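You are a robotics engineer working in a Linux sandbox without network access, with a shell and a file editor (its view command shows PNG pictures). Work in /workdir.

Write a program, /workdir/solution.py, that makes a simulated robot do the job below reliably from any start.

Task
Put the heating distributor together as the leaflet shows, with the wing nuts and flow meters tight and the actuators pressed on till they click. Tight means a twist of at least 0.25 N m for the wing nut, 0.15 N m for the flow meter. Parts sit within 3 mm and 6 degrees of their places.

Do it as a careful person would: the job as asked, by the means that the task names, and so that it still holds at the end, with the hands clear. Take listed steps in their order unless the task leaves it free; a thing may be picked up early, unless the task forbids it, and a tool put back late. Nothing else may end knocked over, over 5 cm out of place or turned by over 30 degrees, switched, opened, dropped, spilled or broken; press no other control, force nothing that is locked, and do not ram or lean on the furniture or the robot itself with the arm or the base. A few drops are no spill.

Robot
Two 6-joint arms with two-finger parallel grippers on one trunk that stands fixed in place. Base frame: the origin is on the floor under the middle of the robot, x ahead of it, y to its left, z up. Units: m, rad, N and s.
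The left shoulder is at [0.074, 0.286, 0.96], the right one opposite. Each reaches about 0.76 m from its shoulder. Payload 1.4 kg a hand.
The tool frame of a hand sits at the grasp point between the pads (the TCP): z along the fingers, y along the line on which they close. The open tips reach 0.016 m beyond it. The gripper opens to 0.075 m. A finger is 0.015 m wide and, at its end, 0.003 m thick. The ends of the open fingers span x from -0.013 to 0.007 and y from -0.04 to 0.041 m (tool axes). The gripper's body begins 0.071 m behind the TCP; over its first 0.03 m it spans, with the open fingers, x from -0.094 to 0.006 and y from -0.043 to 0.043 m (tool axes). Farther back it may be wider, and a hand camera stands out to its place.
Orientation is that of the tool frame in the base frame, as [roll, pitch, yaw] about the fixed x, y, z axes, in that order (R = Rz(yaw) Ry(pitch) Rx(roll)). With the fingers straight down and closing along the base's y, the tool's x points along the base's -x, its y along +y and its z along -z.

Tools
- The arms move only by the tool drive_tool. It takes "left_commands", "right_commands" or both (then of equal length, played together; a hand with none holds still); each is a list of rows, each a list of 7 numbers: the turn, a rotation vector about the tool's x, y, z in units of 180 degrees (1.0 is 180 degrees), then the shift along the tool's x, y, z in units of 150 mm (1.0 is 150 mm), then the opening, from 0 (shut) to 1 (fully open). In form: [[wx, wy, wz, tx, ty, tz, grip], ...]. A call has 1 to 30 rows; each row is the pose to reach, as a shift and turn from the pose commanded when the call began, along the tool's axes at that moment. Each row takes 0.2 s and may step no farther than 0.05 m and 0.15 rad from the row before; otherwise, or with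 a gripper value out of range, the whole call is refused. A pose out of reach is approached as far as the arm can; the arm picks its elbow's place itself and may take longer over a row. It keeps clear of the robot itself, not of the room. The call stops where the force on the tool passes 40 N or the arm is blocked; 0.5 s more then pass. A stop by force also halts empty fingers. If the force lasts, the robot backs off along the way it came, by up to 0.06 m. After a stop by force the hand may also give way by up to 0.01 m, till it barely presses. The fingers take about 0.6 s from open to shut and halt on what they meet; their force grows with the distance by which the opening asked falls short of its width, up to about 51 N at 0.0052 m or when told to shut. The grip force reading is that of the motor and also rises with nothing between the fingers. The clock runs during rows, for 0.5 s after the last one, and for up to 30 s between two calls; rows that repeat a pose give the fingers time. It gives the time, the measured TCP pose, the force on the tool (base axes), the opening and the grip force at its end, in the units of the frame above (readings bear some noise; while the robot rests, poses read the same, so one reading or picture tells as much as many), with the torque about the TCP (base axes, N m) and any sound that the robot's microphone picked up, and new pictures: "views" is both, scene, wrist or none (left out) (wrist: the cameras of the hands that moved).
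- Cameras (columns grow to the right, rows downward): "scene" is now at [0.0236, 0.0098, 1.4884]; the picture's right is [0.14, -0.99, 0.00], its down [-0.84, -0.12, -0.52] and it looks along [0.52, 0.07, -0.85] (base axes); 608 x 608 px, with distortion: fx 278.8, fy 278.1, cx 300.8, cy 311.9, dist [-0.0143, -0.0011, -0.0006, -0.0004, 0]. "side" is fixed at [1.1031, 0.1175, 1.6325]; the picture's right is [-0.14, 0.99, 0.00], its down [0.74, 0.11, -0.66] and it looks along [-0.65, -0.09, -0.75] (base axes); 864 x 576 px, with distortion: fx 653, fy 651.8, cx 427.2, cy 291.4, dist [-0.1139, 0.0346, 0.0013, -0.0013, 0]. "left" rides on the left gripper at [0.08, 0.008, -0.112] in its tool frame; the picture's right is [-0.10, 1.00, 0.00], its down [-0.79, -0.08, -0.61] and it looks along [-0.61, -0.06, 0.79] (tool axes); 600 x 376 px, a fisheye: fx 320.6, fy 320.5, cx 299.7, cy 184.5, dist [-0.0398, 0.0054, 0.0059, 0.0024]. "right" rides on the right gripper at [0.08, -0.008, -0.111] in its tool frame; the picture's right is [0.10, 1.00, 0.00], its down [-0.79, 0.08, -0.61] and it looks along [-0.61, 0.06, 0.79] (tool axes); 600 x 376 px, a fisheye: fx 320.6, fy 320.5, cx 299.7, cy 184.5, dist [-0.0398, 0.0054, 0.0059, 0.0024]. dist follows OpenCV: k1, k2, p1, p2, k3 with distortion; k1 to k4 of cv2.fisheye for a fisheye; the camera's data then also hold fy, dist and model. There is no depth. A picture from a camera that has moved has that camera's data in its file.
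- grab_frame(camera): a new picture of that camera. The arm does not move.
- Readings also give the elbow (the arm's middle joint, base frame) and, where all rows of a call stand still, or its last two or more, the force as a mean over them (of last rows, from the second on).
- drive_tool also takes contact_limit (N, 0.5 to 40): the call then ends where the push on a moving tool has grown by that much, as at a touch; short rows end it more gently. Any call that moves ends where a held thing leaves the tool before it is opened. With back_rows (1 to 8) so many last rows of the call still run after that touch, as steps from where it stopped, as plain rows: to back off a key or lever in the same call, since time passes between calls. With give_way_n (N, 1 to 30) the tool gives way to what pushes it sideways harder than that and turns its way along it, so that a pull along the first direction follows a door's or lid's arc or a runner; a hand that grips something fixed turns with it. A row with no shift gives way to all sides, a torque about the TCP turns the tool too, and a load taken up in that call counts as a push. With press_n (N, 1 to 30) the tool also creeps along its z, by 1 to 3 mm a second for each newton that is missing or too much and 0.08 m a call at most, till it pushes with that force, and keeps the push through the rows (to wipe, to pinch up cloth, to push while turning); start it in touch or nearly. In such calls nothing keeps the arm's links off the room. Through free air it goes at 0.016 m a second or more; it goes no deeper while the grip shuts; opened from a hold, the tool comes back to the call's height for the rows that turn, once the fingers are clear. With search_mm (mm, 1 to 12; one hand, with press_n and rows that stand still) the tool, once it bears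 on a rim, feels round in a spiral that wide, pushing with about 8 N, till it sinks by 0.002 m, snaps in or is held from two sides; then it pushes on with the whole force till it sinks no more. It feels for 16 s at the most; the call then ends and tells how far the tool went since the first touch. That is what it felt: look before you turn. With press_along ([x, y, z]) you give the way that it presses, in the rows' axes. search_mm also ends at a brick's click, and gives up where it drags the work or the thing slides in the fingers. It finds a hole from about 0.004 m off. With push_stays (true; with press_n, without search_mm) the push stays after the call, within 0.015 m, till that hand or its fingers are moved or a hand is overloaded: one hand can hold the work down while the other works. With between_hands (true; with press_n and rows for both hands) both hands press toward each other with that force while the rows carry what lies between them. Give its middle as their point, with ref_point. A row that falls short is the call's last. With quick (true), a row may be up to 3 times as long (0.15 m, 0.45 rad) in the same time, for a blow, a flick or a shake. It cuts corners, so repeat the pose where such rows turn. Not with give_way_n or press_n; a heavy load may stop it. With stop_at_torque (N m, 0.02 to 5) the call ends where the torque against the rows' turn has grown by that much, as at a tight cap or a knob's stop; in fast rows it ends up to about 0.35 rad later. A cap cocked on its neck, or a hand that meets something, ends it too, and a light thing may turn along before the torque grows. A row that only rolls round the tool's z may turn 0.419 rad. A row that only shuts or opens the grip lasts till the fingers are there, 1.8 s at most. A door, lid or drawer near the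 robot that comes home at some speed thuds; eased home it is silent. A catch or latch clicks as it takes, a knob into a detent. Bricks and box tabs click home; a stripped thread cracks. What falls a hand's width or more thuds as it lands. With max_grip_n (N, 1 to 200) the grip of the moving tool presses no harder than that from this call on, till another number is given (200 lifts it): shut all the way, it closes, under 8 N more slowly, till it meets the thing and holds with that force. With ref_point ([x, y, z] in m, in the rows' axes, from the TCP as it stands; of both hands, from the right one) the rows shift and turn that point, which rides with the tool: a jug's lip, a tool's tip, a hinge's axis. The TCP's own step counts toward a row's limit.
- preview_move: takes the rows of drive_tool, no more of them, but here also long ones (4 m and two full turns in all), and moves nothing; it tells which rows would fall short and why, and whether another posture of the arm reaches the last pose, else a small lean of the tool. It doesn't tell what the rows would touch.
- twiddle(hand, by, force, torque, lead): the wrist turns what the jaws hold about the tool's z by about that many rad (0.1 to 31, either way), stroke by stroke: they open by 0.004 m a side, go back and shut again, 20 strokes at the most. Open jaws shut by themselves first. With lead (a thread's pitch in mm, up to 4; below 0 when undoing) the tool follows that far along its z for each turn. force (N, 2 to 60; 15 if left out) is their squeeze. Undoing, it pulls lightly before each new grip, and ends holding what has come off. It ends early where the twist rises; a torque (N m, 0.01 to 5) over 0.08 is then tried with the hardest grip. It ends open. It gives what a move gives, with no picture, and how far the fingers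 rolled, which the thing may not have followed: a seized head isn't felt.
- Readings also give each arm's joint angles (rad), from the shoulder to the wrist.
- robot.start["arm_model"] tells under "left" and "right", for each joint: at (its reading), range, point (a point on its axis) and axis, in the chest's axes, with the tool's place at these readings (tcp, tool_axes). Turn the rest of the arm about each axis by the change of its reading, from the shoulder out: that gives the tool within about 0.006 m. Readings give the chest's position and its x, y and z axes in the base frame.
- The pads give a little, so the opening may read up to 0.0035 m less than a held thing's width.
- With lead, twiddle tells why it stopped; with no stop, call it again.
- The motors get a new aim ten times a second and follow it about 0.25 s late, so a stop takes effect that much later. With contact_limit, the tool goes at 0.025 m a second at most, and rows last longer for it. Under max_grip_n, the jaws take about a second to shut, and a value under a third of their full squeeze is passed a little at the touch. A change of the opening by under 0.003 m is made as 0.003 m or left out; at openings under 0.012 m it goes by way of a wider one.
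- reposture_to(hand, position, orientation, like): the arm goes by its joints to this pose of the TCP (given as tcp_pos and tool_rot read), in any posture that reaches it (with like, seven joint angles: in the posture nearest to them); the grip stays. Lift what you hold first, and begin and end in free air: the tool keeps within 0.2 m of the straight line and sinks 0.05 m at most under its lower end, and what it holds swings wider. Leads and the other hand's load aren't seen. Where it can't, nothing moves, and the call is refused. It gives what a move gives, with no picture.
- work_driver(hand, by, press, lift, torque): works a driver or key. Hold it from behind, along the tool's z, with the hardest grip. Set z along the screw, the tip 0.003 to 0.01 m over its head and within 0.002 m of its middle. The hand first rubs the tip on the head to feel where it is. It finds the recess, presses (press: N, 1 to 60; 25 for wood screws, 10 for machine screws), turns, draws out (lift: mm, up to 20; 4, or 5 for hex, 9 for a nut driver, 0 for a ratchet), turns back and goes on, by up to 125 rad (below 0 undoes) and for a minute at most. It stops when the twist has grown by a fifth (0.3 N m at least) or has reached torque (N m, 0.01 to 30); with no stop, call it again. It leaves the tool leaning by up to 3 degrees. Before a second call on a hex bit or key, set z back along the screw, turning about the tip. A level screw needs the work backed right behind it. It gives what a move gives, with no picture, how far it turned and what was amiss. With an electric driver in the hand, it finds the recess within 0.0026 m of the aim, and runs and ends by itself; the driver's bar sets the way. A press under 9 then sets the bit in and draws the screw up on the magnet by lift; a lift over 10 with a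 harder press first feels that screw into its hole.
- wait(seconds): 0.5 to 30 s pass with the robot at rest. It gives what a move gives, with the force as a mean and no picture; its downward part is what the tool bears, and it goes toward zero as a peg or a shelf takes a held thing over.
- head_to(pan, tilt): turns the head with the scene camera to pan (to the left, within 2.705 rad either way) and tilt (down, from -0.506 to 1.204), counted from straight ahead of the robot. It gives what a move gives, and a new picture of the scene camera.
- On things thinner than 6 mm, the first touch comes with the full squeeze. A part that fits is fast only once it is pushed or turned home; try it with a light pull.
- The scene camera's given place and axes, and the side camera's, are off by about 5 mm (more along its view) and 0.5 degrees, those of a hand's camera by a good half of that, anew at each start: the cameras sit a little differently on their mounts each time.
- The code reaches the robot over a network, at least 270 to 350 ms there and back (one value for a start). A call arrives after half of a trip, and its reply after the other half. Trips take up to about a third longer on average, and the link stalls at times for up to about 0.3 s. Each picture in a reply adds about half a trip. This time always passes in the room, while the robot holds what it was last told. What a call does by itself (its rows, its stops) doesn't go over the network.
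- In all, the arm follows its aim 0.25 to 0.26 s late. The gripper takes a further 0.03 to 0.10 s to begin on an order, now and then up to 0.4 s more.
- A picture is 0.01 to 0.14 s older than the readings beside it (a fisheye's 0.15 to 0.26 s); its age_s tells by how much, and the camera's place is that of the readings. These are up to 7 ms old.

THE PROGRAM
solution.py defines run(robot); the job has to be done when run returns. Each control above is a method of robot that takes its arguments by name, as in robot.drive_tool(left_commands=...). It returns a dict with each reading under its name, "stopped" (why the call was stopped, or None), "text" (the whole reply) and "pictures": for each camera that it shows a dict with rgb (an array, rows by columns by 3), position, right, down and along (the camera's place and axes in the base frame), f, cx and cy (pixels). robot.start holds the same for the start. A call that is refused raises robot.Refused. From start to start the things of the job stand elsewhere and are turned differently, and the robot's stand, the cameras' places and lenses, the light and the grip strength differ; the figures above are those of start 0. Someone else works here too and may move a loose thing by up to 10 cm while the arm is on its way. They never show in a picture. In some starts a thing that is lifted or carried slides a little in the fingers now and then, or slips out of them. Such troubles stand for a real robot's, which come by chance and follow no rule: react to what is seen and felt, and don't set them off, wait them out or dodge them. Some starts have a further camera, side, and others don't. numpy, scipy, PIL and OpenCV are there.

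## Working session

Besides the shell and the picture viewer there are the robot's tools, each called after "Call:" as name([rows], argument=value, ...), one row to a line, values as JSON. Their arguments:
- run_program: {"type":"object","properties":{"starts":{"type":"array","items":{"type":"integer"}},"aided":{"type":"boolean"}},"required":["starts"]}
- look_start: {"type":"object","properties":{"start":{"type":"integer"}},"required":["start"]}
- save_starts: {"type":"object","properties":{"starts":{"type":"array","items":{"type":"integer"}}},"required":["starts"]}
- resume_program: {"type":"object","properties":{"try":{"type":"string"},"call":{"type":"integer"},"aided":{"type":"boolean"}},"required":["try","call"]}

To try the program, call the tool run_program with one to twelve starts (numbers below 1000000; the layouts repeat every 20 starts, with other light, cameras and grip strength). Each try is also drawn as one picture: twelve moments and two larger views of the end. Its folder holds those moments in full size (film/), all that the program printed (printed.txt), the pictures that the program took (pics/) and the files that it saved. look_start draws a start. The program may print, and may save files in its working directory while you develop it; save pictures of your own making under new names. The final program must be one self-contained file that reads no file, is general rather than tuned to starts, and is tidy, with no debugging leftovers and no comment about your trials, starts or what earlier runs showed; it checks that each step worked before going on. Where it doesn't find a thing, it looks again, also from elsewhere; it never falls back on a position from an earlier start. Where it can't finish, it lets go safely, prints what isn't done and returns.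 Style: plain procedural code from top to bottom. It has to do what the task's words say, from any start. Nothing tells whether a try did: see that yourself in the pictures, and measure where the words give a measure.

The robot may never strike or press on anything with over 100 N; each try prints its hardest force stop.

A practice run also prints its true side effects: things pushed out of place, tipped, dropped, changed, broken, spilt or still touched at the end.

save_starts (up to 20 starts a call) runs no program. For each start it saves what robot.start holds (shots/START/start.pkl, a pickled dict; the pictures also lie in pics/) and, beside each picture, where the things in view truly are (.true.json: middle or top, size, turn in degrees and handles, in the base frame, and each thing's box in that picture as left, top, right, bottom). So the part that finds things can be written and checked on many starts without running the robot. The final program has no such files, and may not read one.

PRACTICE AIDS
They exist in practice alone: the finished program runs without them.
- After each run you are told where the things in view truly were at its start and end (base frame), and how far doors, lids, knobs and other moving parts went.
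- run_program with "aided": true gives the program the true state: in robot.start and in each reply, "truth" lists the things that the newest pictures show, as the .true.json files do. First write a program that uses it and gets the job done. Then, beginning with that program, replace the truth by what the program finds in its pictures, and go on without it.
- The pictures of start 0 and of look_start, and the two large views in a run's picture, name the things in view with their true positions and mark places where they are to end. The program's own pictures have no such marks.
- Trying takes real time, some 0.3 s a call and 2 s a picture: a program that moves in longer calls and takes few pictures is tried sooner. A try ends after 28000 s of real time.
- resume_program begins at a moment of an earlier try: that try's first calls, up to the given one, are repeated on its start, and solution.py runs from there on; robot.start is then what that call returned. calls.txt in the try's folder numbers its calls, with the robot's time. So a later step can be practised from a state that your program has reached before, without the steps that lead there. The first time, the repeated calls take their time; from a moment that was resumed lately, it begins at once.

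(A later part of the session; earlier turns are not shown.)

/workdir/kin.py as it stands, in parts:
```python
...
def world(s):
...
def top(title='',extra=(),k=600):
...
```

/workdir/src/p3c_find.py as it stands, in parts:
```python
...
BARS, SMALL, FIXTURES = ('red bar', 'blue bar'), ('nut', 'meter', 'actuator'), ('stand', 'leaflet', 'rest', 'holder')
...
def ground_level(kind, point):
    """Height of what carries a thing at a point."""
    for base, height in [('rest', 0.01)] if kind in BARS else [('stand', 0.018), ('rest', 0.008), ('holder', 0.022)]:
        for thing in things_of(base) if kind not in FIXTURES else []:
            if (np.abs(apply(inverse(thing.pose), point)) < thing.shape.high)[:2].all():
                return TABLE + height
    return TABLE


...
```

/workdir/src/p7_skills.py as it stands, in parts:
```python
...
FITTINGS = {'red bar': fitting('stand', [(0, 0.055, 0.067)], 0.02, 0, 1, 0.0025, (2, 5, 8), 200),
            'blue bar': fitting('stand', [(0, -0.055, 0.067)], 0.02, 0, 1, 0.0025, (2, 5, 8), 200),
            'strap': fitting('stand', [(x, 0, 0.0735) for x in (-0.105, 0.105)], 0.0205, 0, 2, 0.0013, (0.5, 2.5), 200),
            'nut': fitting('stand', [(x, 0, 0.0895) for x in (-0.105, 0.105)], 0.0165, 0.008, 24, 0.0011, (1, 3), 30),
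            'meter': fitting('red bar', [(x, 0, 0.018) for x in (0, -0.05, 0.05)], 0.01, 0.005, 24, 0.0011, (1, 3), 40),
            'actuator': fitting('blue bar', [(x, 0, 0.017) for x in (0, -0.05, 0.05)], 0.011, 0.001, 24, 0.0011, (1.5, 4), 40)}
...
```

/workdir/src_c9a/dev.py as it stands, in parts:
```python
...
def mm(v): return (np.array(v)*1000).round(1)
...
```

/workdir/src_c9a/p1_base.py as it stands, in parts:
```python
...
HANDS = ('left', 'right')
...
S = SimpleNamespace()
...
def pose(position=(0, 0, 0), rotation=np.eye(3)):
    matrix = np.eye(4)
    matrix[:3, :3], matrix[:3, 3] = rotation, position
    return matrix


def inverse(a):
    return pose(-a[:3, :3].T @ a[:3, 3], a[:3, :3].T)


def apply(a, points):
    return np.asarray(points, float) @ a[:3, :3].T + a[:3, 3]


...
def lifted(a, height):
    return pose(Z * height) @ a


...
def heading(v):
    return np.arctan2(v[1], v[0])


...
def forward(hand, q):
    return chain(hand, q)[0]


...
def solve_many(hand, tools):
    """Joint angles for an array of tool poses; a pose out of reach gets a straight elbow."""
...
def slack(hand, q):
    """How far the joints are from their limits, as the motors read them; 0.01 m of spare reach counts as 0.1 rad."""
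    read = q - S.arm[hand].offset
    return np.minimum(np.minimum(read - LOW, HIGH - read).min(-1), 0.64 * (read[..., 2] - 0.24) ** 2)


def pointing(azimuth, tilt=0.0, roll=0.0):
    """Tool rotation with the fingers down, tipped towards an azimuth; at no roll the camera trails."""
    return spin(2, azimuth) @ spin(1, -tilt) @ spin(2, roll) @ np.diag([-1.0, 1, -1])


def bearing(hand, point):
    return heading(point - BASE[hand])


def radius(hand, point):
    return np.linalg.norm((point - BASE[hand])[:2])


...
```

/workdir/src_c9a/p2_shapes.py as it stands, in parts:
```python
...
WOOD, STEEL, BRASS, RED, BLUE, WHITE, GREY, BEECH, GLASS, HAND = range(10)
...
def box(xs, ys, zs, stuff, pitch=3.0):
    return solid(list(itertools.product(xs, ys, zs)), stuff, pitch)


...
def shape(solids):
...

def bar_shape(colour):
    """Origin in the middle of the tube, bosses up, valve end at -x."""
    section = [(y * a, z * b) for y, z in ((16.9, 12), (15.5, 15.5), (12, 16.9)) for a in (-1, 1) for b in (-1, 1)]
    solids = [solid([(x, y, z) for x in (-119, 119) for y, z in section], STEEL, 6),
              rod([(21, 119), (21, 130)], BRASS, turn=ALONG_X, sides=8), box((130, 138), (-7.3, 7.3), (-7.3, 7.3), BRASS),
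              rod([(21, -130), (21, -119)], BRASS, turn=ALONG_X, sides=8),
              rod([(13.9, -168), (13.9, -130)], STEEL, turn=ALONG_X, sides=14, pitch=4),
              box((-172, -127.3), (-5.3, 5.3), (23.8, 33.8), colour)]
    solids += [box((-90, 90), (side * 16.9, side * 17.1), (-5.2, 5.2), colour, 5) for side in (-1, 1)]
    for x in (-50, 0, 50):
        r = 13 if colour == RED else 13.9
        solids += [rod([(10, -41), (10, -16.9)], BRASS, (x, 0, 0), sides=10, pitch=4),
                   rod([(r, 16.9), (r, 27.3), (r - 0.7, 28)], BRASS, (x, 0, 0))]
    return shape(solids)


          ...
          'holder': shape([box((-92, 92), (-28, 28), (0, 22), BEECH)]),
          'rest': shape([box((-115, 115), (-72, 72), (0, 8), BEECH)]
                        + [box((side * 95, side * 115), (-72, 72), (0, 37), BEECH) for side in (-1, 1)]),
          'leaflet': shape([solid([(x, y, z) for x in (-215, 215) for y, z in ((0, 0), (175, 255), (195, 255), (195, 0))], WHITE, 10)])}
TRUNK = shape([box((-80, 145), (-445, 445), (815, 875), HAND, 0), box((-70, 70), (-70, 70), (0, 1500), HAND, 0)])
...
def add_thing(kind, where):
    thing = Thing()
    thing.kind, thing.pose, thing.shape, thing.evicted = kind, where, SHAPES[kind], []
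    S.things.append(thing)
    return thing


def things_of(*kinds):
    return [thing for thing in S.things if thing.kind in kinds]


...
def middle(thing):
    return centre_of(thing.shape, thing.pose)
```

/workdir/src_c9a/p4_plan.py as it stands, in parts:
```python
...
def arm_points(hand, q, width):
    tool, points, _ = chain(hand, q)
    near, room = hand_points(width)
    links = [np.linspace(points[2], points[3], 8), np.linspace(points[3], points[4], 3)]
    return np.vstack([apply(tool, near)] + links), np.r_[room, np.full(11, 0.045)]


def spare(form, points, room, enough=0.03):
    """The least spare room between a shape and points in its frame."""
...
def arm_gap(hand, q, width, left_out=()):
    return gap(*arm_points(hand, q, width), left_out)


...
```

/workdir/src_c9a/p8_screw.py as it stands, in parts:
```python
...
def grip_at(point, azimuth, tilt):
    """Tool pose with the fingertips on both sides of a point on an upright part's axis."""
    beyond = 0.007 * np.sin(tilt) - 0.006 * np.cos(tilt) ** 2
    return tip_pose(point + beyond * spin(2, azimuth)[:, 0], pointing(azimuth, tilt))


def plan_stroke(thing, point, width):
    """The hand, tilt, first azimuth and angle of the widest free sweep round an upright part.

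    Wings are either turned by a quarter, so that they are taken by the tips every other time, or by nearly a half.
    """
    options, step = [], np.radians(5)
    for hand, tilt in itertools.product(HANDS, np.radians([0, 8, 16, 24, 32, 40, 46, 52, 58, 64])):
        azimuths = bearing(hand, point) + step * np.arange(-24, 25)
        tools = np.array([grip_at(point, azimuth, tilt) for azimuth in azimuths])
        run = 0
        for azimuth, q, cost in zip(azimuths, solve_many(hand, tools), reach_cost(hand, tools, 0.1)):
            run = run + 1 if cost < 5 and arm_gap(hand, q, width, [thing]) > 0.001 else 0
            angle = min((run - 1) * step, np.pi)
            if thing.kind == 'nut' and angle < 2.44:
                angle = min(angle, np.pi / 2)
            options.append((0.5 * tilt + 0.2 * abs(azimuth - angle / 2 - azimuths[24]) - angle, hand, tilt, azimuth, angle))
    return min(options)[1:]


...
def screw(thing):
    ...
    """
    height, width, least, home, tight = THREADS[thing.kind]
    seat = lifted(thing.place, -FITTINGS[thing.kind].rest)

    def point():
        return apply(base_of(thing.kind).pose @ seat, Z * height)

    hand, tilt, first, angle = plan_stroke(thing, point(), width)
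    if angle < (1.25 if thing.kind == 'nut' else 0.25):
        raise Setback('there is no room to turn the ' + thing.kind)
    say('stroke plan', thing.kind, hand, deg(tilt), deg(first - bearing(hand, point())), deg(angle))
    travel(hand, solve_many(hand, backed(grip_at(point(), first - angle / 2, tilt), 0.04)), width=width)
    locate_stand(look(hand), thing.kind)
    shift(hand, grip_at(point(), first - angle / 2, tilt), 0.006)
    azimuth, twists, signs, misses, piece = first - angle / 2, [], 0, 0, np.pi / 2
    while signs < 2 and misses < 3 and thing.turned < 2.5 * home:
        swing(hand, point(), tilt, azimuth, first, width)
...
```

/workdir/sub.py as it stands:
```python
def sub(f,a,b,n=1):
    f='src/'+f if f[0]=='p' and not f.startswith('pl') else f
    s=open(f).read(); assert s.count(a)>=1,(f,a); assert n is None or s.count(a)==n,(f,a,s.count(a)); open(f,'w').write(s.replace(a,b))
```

```bash
cd /workdir; cat kin.py kin.sh exp.py build.py
```

```text
"""kinematic harness: kin.py LAYOUTS"""
exec(open("off.py").read())
import json
def tr(s):
    th={}
    for f in sorted(glob.glob(f'shots/{s}/pics/*.true.json')):
        for t in json.load(open(f))['things']: th[(t['name'],tuple(t['centre']))]=t
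    return list(th.values())
Q={}; W={}; V=[0]
def say(*a):
    if V[0] or a[0] in('plan','SETBACK','drag','aside','stroke plan','HIT'): print('  [%d %.0fs]'%(CALLS[0],time.process_time()-T0[0]),*a,flush=True)
    if a[0]=='SETBACK': raise Quit()
T0=[0]
def snap(*a): pass
def checkpoint(*a): pass
def joints(h): return Q[h].copy()
def opening(h): return W[h]
def take_over(h): pass
def near(t): return ''
def force(h): return '',''
real_look=look
def look(c):
    CALLS[0]+=1; return SimpleNamespace(camera=c)
def track(v,t): return True
def locate(v,t): t.seen=.2; return True
def observe(*a): pass
def in_sight(*a): return 1
def locate_stand(v,k): put_in_place(FITTINGS)
def locate_load(v): a=S.arm[v.camera]; a.load.pose=tool_pose(v.camera)@a.hold
def check_place(h,t): pass
def set_jaws(h,width,force=200):
    CALLS[0]+=1; S.arm[h].width=width; T=inverse(tool_pose(h)); w=width
    if width<W[h]+1e-6 and W[h]>0:
        if S.arm[h].load: w=W[h]
        else:
            if PICK[0]: w=max(w,PICK[1])
            for t in things_of(*THREADS):
                if t.place is not None and not t.done: w=max(w,.02 if t.kind=='nut' else .026)
    W[h]=w
PICK=[None,0]; real_pick=pick
def pick(plan,t):
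    PICK[:]=t,plan.grasp.width; real_pick(plan,t); PICK[0]=None
def follow(h,path,width=None,free=True,push=0.,pushing=False):
    CALLS[0]+=1+len(path)//30
    if width is not None and abs(width-S.arm[h].width)>.001: set_jaws(h,width); CALLS[0]-=1
    m=min(slack(h,q) for q in path)
    if m<.0: say('HIT','limit',round(m,3),[f.name for f in traceback.extract_stack()[-5:-1]])
    Q[h]=np.array(path[-1]); S.snapped|=np.max(push)>20
    tight=any(t.kind in THREADS and not t.done and t.turned>THREADS[t.kind][3] for t in S.things)
    S.reply[h+'_wrist_torque']=[0,0,.08+.6*tight]
    return True
def world(s):
    st=pickle.load(open(f'shots/{s}/start.pkl','rb'))
    robot=SimpleNamespace(start=st,Refused=KeyError,grab_frame=lambda camera:st)
    begin(robot); CALLS[0]=0; T0[0]=time.process_time()
    for h in HANDS: Q[h]=PARKED[h].copy(); W[h]=.075
    map_table(real_look('scene')); S.clutter=np.ones_like(S.table); S.bare=S.clutter
    T=tr(s)
    for t in T:
        k=NAMES.get(t['name']); c=np.array(t['centre']); yaw=np.radians(t['yaw']); R=spin(2,yaw); flat=pose([c[0],c[1],TABLE],R)
        if k in('stand','strap','holder','rest'): add_thing(k,flat)
        elif t['name']=='distributor leaflet': add_thing('leaflet',flat@pose((0,-.095,0)))
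    if not things_of('rest'):
        t=[t for t in T if t['name']=='red flow bar'][0]; R=spin(2,np.radians(t['yaw'])); add_thing('rest',levelled(pose(t['centre']+R@[.017,.044,0],R)))
    for t in T:
        k=NAMES.get(t['name']); c=np.array(t['centre']); yaw=np.radians(t['yaw'])
        if k in BARS: add_thing(k,laid(k,c,yaw,0 if t['tilt']<45 else SIDE[0]))
        elif k in SMALL: add_thing(k,laid(k,c,yaw-np.pi/2))
    st=things_of('stand')[0].pose; H=pickle.load(open('d2.pkl','rb'))
    if s+100 in H:
        d=dict(H[s+100][1]); S.table=H[s+100][0]
        add_thing('leaflet',d['leaflet']); things_of('rest')[0].pose=d['rest']
        if s in(12,15): things_of('blue bar')[0].pose=dict(pickle.load(open('ds.pkl','rb'))[s+100])['blue bar']
        if not things_of('holder'): add_thing('holder',d['holder'])
    else: add_thing('leaflet',pose(st[:3,3]+[.15,0,0],spin(2,-np.pi/2)))
    for t in S.things: t.seen=.2
SIDE=[1]
COL=[(150,190,220),(160,160,160),(40,170,200),(30,30,200),(200,90,30),(250,250,250),(190,190,190),(110,160,210),(230,220,200),(60,60,60)]
def top(title='',extra=(),k=600):
    im=np.full((int(.75*k),int(1.3*k),3),40,np.uint8); px=lambda p:np.stack([(.8-p[...,1])*k,(.9-p[...,0])*k],-1)
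    g=np.stack(np.meshgrid(.8-np.arange(im.shape[1])/k,.9-np.arange(im.shape[0])/k)[::-1],-1); im[on_map(S.table,g)>0]=(90,120,140)
    tris=[(tri[:,2].mean(),px(tri),t.kind) for t in S.things for tri in apply(t.pose,t.shape.triangles)]+[(tri[:,2].mean(),px(tri),'') for f,P in extra for tri in apply(P,f.triangles)]
    for z,p,kd in sorted(tris,key=lambda e:e[0]):
        c=np.array({'red bar':COL[3],'blue bar':COL[4],'meter':(80,80,255),'actuator':COL[5],'nut':(0,255,0),'strap':COL[1],'':COL[9]}.get(kd,COL[7]))*min(1,.75+4*(z-TABLE))
        cv2.fillConvexPoly(im,(p*8).astype(np.int32),c.tolist(),cv2.LINE_AA,3)
    for h in HANDS:
        for r in(.5,.7): cv2.circle(im,tuple(px(BASE[h]).astype(int)),int(r*k),(0,200,200))
    return label(im,title)
class Quit(Exception): pass
def blockers(h,g,th,P,w):
    tool=P@g.tool; out={}
    for stage in (tool,backed(tool,.02),backed(tool,.04),lifted(tool,.018),lifted(tool,.035)):
        q=solve_many(h,stage); pts,room=arm_points(h,q,min(.075,w))
        d={'joint':slack(h,q)-.03,'table':(pts[:,2]-room).min()-TABLE+.002,'trunk':spare(TRUNK,pts,room+.012)}
        for t in S.things:
            if t is not th: d[t.kind]=min(d.get(t.kind,1),spare(t.shape,apply(inverse(t.pose),pts),room))
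        for k,v in d.items(): out[k]=min(out.get(k,1),v)
    k=min(out,key=out.get); return out[k],k
def why(th,goals):
    where=settled(th.kind,th.pose); po=posture_of(th.kind,where)
    for name,P,fam in(('start',[where],[po if th.kind in SMALL else 0]),('goal',goals,[0,1] if th.kind in SMALL else [0])):
        R=[(*blockers(h,g,th,p,g.width+(.011 if name=='start' else .008)),h,tilts(p@g.tool),g.width) for h in HANDS for f in fam for g in grasps(th.kind,f) for p in P[::3] if (g.fits or name=='start') and np.isfinite(reach_cost(h,p@g.tool))]
        R.sort(reverse=True); c=middle(th) if name=='start' else P[0][:3,3]
        print('   WHY',th.kind,name,c[:2].round(2),'r%.2f'%min(radius(h,c) for h in HANDS),len(R),sum(r[0]>=0 for r in R),[('%.1f'%(1000*r[0]),*r[1:]) for r in R[:2]])
real_free_up=free_up; FU=[0]
def free_up(t):
    FU[0]+=1
    if FU[0]==1: why(t,goals_for(t.kind))
    if FU[0]>3: raise Quit()
    real_free_up(t)
real_fit_one=fit_one
def fit_one(k): FU[0]=0; real_fit_one(k)
def get_bearings(): pass
if __name__=='__main__':
    V[0]='v' in sys.argv
    for s in [int(a) for a in sys.argv[1:] if a!='v']:
        world(s); print('layout',s,{k:len(things_of(k)) for k in KINDS if len(things_of(k))!=KINDS[k][0]})
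        b=begin; begin=lambda r:None
        try: job(S.robot)
        except Quit: print('  QUIT'); cv2.imwrite(f'v/k{s}.png',top(s))
        except Exception: print('EXC',traceback.extract_tb(sys.exc_info()[2])[-2:],sys.exc_info()[1])
        begin=b; print('  end',CALLS[0],'calls %.0f s'%(time.process_time()-T0[0]),flush=True)
#!/bin/bash
export OMP_NUM_THREADS=1; cd /workdir
timeout 560 python3 kin.py 0 2 4 6 8 10 12 14 16 18 > t1.txt 2>&1 &
timeout 560 python3 kin.py 1 3 5 7 9 11 13 15 17 19 > t2.txt 2>&1; wait
cat t1.txt t2.txt | grep -v -E -e 'plan [a-z ]* [123]  ' -e 'stroke plan' -e 'WHY.*goal' -e 'plan.* rough' | cut -c1-${1:-150} | sed 's/^ *1 //' | head -${2:-70}
def main(robot):
    global begin,get_bearings,clear_the_way,checkpoint
    AIDED[0]=1
    if RESUME:
        begin=lambda r:None; get_bearings=lambda:None
        if any(t.place is not None for t in S.things): clear_the_way=lambda:None
    job(robot)
"""build.py EXPFILE [RUN CHECKPOINT]: development build of solution.py"""
import sys,glob,base64,zlib,pickle
src=''.join(open(f).read() for f in sorted(glob.glob('src/p*.py')))+open('src/dev.py').read()
blob=''
if len(sys.argv)>2:
    f=glob.glob(f'runs/{sys.argv[2]}*/ck_{sys.argv[3]}.pkl')[0]; raw=open(f,'rb').read()
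    blob=base64.b64encode(zlib.compress(raw)).decode(); print(f,'call',pickle.loads(raw)[0])
open('solution.py','w').write(src+'RESUME=%r\n'%blob+open(sys.argv[1]).read())
```

```bash
cd /workdir; cat sub.py; cat > t.py <<'E'
exec(open('kin.py').read().split("if __name__")[0])
world(4)
st=things_of('stand')[0].pose; print(st[:3,3],np.degrees(heading(st[:3,0])),[(t.kind,t.pose[:3,3].round(3)) for t in things_of('leaflet','rest')])
S.things=things_of(*FIXTURES)
for k in BARS+('strap',):
    for s in FITTINGS[k].seats: add_thing(k,st@pose(s))
for s in FITTINGS['nut'].seats:
    t=add_thing('nut',st@pose(s)); p=apply(t.pose,Z*.0045); print(p.round(3),[round(radius(h,p),3) for h in HANDS])
    print([round(float(np.degrees(v)),1) if not isinstance(v,str) else v for v in plan_stroke(t,p,.056)])
    if p[0]>.6:
      for h in HANDS:
        for tilt in (40,46,52,58,64,70,76):
            az=bearing(h,p)+np.radians(np.arange(-70,71,5)); T=np.array([grip_at(p,a,np.radians(tilt)) for a in az]); q=solve_many(h,T); sl=slack(h,q); sl2=slack(h,solve_many(h,lifted(T,.035)))
            print(h,tilt,''.join('-' if min(a,b)<.03 else 'r' if min(a,b)<.1 else 'o' if arm_gap(h,qq,.056,[t])>.001 else 'x' for a,b,qq in zip(sl,sl2,q)))
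cv2.imwrite('v/a.png',top('4'))
E
OMP_NUM_THREADS=1 python3 t.py | head -40
```

```text
def sub(f,a,b,n=1):
    f='src/'+f if f[0]=='p' and not f.startswith('pl') else f
    s=open(f).read(); assert s.count(a)>=1,(f,a); assert n is None or s.count(a)==n,(f,a,s.count(a)); open(f,'w').write(s.replace(a,b))
[0.562 0.156 0.74 ] 180.0 [('rest', array([0.486, 0.49 , 0.74 ])), ('leaflet', array([0.694, 0.154, 0.74 ]))]
[0.667 0.156 0.834] [np.float64(0.624), np.float64(0.759)]
['left', 46.0, 21.7, 70.0]
left 40 ---------rooooooooor---------
left 46 ------rooooooooooooooor------
left 52 -----ooooooxxxxxoooxxxxx-----
left 58 ---roooooxxxxxxxooxxxxxxxr---
left 64 ---ooooooxxxxxxxxoxxxxxxxx---
left 70 --ooooooxxxxxxxxxoxxxxxxxxo--
left 76 --xxxooooxxxxxxxxoxxxxxxxxo--
right 40 -----------------------------
right 46 -----------------------------
right 52 -----------------------------
right 58 -----------------------------
right 64 -----------------------------
right 70 -----------------------------
right 76 ------------rrrrr------------
[0.457 0.156 0.834] [np.float64(0.422), np.float64(0.605)]
['left', 0.0, 70.1, 180.0]
```

```bash
cd /workdir; cat > t.py <<'E'
exec(open('kin.py').read().split("if __name__")[0])
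world(4)
st=things_of('stand')[0].pose
S.things=things_of(*FIXTURES)
for k in BARS+('strap',):
    for s in FITTINGS[k].seats: add_thing(k,st@pose(s))
s=FITTINGS['nut'].seats[0]; h='left'
t=add_thing('nut',st@pose(s))
for hh in (.0045,.009):
    p=apply(t.pose,Z*hh)
    for tilt in (46,48,49,50,51,52,54):
            az=bearing(h,p)+np.radians(np.arange(-70,71,5)); T=np.array([grip_at(p,a,np.radians(tilt)) for a in az]); q=solve_many(h,T); sl=slack(h,q); sl2=slack(h,solve_many(h,lifted(T,.035)))
            print(hh,tilt,''.join('-' if min(a,b)<.03 else 'r' if min(a,b)<.1 else 'o' if arm_gap(h,qq,.056,[t])>.001 else 'x' for a,b,qq in zip(sl,sl2,q)), [round(1000*arm_gap(h,qq,.056,[t])) for qq in q[5:24:2]])
q=solve_many(h,grip_at(p,bearing(h,p)-.3,np.radians(54))); pts,room=arm_points(h,q,.056)
for o in S.things:
    d=np.array([spare(o.shape,apply(inverse(o.pose),pts[i:i+1]),room[i:i+1]) for i in range(len(pts))]); i=d.argmin()
    if d[i]<.005: print(o.kind,mm(d[i]),mm(apply(inverse(forward(h,q)),pts[i])),mm(apply(inverse(o.pose),pts[i])))
E
OMP_NUM_THREADS=1 python3 t.py | head -40; grep -h "stroke plan" runs/042*/log.txt | cut -c1-80
```

```text
0.0045 46 ------rooooooooooooooor------ [11, 10, 6, 4, 4, 4, 4, 4, 4, 4]
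0.0045 48 -----rooooooooooooooooor----- [11, 10, 6, 4, 4, 4, 4, 4, 4, 4]
0.0045 49 -----rooooooooooooooooor----- [11, 10, 5, 4, 4, 4, 4, 4, 4, 4]
0.0045 50 -----rooooooooooooooooor----- [11, 10, 5, 4, 4, 4, 4, 4, 4, 4]
0.0045 51 -----ooooooooooooooooooo----- [11, 9, 5, 2, 2, 3, 4, 2, 2, 3]
0.0045 52 -----ooooooxxxxxoooxxxxx----- [10, 9, 5, 0, 0, 0, 4, 0, 0, 0]
0.0045 54 ----roooooxxxxxxooxxxxxxr---- [9, 8, 5, -6, -6, -6, 4, -6, -6, -4]
0.009 46 ------rooooooooooooooor------ [14, 10, 9, 9, 9, 9, 9, 9, 9, 9]
0.009 48 ------ooooooooooooooooo------ [13, 10, 9, 9, 9, 9, 9, 9, 9, 9]
0.009 49 -----rooooooooooooooooor----- [13, 10, 9, 9, 9, 9, 9, 9, 9, 9]
0.009 50 -----rooooooooooooooooor----- [13, 10, 9, 9, 9, 9, 9, 9, 9, 9]
0.009 51 -----ooooooooooooooooooo----- [13, 9, 9, 7, 7, 7, 9, 7, 7, 7]
0.009 52 -----ooooooooooooooooooo----- [13, 9, 9, 4, 4, 4, 9, 4, 4, 4]
0.009 54 ----rooooooxxxxxooxxxxxxr---- [12, 9, 7, -2, -2, -2, 9, -2, -2, -1]
blue bar -1.8 [ 106.   -21.  -124.6] [ 51.2 -12.8  33.2]
[668 t1311] stroke plan nut left 24.0 80.0 160.0
[870 t1797] stroke plan nut right 58.0 70.0 140.0
[1045 t2214] stroke plan meter left 52.0 55.0 110.0
[1179 t2548] stroke plan meter left 46.0 40.0 100.0
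[1312 t2856] stroke plan meter right 58.0 50.0 100.0
[270 t634] stroke plan nut left 0.0 90.0 180.0
[347 t789] stroke plan nut left 0.0 90.0 180.0
[302 t678] stroke plan nut left 8.0 90.0 180.0
[489 t1122] stroke plan nut left 32.0 75.0 150.0
[669 t1540] stroke plan meter left 40.0 65.0 130.0
[785 t1832] stroke plan meter left 32.0 40.0 105.0
[919 t2158] stroke plan meter left 40.0 30.0 105.0
[239 t540] stroke plan nut left 0.0 90.0 180.0
[441 t1022] stroke plan nut left 8.0 90.0 180.0
[597 t1428] stroke plan meter left 24.0 80.0 160.0
[700 t1696] stroke plan meter left 40.0 75.0 155.0
[814 t1999] stroke plan meter left 16.0 75.0 150.0
```

```bash
cd /workdir; cat > t.py <<'E'
exec(open('sub.py').read())
sub('p8_screw.py',"np.radians([0, 8, 16, 24, 32, 40, 46, 52, 58, 64])","np.radians([0, 8, 16, 24, 32, 40, 44, 48, 51, 54, 58, 61, 64])")
sub('p8_screw.py',"angle < (1.25 if","angle < (1.0 if")
sub('p2_shapes.py',"""          'rest': shape([box((-115, 115), (-72, 72), (0, 8), BEECH)]
                        + [box((side * 95, side * 115), (-72, 72), (0, 37), BEECH) for side in (-1, 1)]),
""","""          'rest': rest_shape(),
""")
sub('p2_shapes.py',"def bar_shape(colour):",'''def rest_shape():
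    """The wooden cradles in which the bars wait, at y = -44 and 44."""
    solids = [box((-115, 115), (-72, 72), (0, 4), BEECH, 5)]
    for side in (-1, 1):
        across = (side * 95, side * 115)
        solids += [box(across, (-70, 70), (4, 34), BEECH, 5)] + [box(across, (y - 3, y + 3), (34, 40), BEECH) for y in (-67, -21, 21, 67)]
    return shape(solids)


def bar_shape(colour):''')
sub('p3c_find.py',"('rest', 0.008)","('rest', 0.004)")
exec(open('kin.py').read().split("if __name__")[0])
ims=[]
for s in (19,12,15,4):
    world(s); ims.append(top(str(s),k=500))
cv2.imwrite('v/a.png',np.vstack([np.hstack(ims[:2]),np.hstack(ims[2:])]))
E
OMP_NUM_THREADS=1 python3 t.py | head -40
```

```text
(no output)
```

View /workdir/v/a.png

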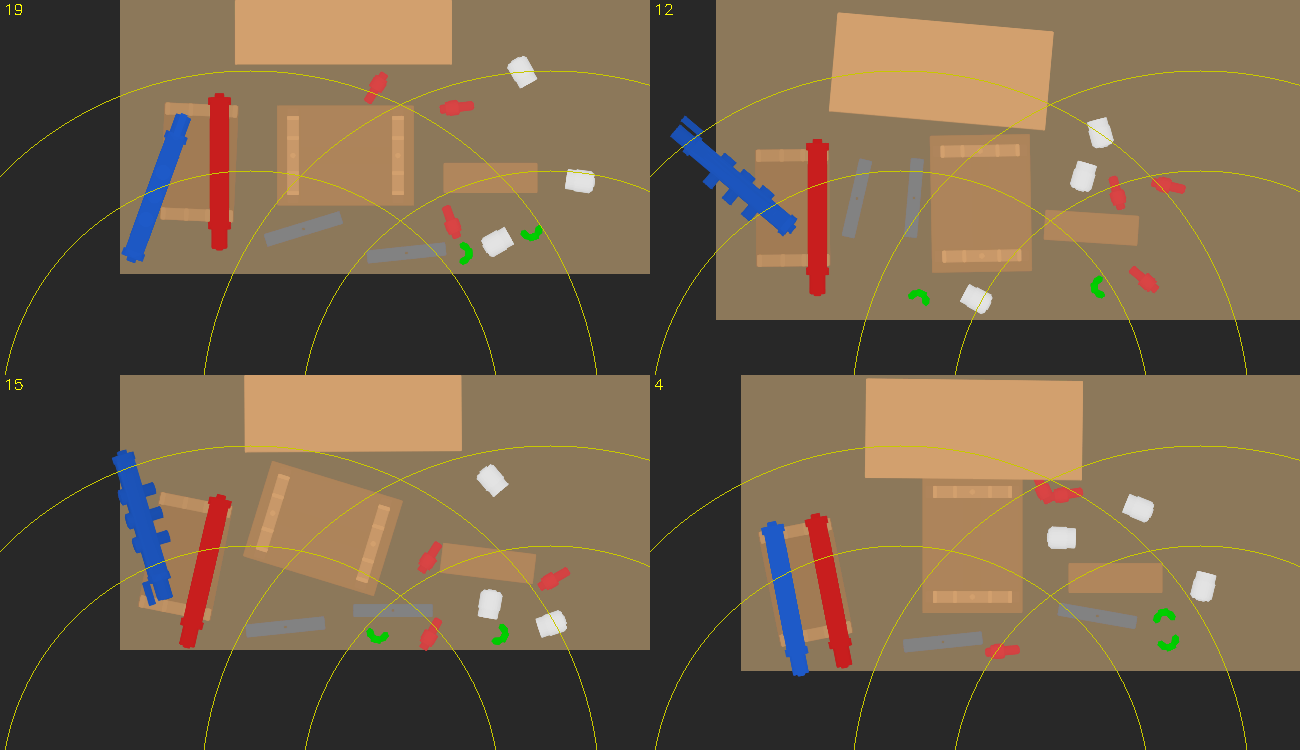

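```bash
cd /workdir; cat > t.py <<'E'
exec(open('kin.py').read().split("if __name__")[0])
world(19)
t=max(things_of('meter'),key=lambda t:t.pose[0,3]); print(t.pose[:3,3].round(3),t.pose[:3,2].round(2),things_of('stand')[0].pose[:3,3],things_of('leaflet')[0].pose[:3,3])
rng=np.random.default_rng(0)
for mode in('pinch','touch'):
  for h in HANDS:
    R=[]
    for i in range(60000):
        tilt=rng.uniform(.6,1.4); az=bearing(h,middle(t))+rng.uniform(-.5,.5); roll=rng.uniform(-2,2) if mode=='touch' else rng.uniform(-.7,.7)
        z=rng.uniform(.002,.062); rot=pointing(az,tilt,roll); r=.0068 if z<.011 else .013 if .016<z<.034 else .0072 if z>.034 else .0116
        p=apply(t.pose,Z*z)
        T=pose(p-rot@(-.001,0,.011),rot) if mode=='pinch' else pose(p+Z*r-rot@(-.001,-.003*np.sign(rot[2,1]),.015),rot)
        q=solve_many(h,T)
        if slack(h,q)<.03: continue
        if len(R)>2500: break
        R.append((arm_gap(h,q,2*r+.012 if mode=='pinch' else 0,[t]),np.degrees([tilt,az-bearing(h,p),roll]).round().tolist(),round(z,3),round(float(slack(h,q)),2)))
    R.sort(reverse=True); print(mode,h,len(R),sum(r[0]>0 for r in R),[(round(1000*r[0],1),*r[1:]) for r in R[:4]])
    if mode=='touch':
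        for zz in (0,.016,.034): print('  ',[(round(1000*r[0],1),*r[1:]) for r in R if zz<r[2]<zz+.018][:3])
E
OMP_NUM_THREADS=1 python3 t.py | head -40 | sed 's/np.float64//g'
```

```text
[0.752 0.033 0.753] [-0.86  0.52  0.  ] [0.59 0.11 0.74] [0.7734 0.114  0.74  ]
pinch left 2501 0 [((-2.5), [47.0, 2.0, 10.0], 0.059, 0.06), ((-3.3), [48.0, 5.0, -0.0], 0.053, 0.03), ((-3.7), [47.0, -0.0, 18.0], 0.059, 0.07), ((-3.9), [48.0, 5.0, 9.0], 0.054, 0.04)]
pinch right 2501 0 [((-19.7), [63.0, 1.0, -37.0], 0.06, 0.03), ((-25.9), [63.0, 1.0, 37.0], 0.062, 0.05), ((-26.3), [65.0, 23.0, 38.0], 0.059, 0.05), ((-26.3), [65.0, 17.0, 38.0], 0.051, 0.04)]
touch left 2501 97 [((13.6), [44.0, 11.0, 97.0], 0.028, 0.06), ((11.6), [38.0, 11.0, 102.0], 0.043, 0.04), ((11.2), [54.0, -11.0, 50.0], 0.034, 0.03), ((10.6), [43.0, 28.0, 80.0], 0.046, 0.06)]
   [((5.5), [54.0, 16.0, 83.0], 0.012, 0.11), ((5.4), [55.0, 11.0, 86.0], 0.017, 0.21), ((-0.9), [56.0, 5.0, 89.0], 0.01, 0.12)]
   [((13.6), [44.0, 11.0, 97.0], 0.028, 0.06), ((8.5), [52.0, 20.0, 91.0], 0.027, 0.24), ((6.7), [52.0, 19.0, 87.0], 0.022, 0.19)]
   [((11.6), [38.0, 11.0, 102.0], 0.043, 0.04), ((10.6), [43.0, 28.0, 80.0], 0.046, 0.06), ((9.6), [44.0, 26.0, 95.0], 0.043, 0.04)]
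touch right 2501 0 [((-11.5), [64.0, -10.0, 89.0], 0.059, 0.05), ((-11.7), [63.0, -5.0, 74.0], 0.054, 0.06), ((-11.7), [64.0, -6.0, 62.0], 0.054, 0.04), ((-11.9), [64.0, -7.0, 72.0], 0.06, 0.07)]
   [((-13.7), [68.0, -7.0, -78.0], 0.015, 0.04), ((-14.3), [72.0, -5.0, -91.0], 0.014, 0.08), ((-14.6), [74.0, 1.0, -77.0], 0.016, 0.04)]
   [((-12.4), [69.0, -1.0, -64.0], 0.022, 0.04), ((-13.9), [60.0, -3.0, -111.0], 0.03, 0.06), ((-14.1), [73.0, 3.0, -79.0], 0.021, 0.03)]
   [((-13.1), [61.0, 5.0, -103.0], 0.047, 0.05), ((-13.6), [73.0, 13.0, -81.0], 0.049, 0.03), ((-13.8), [60.0, 8.0, -109.0], 0.05, 0.03)]
```

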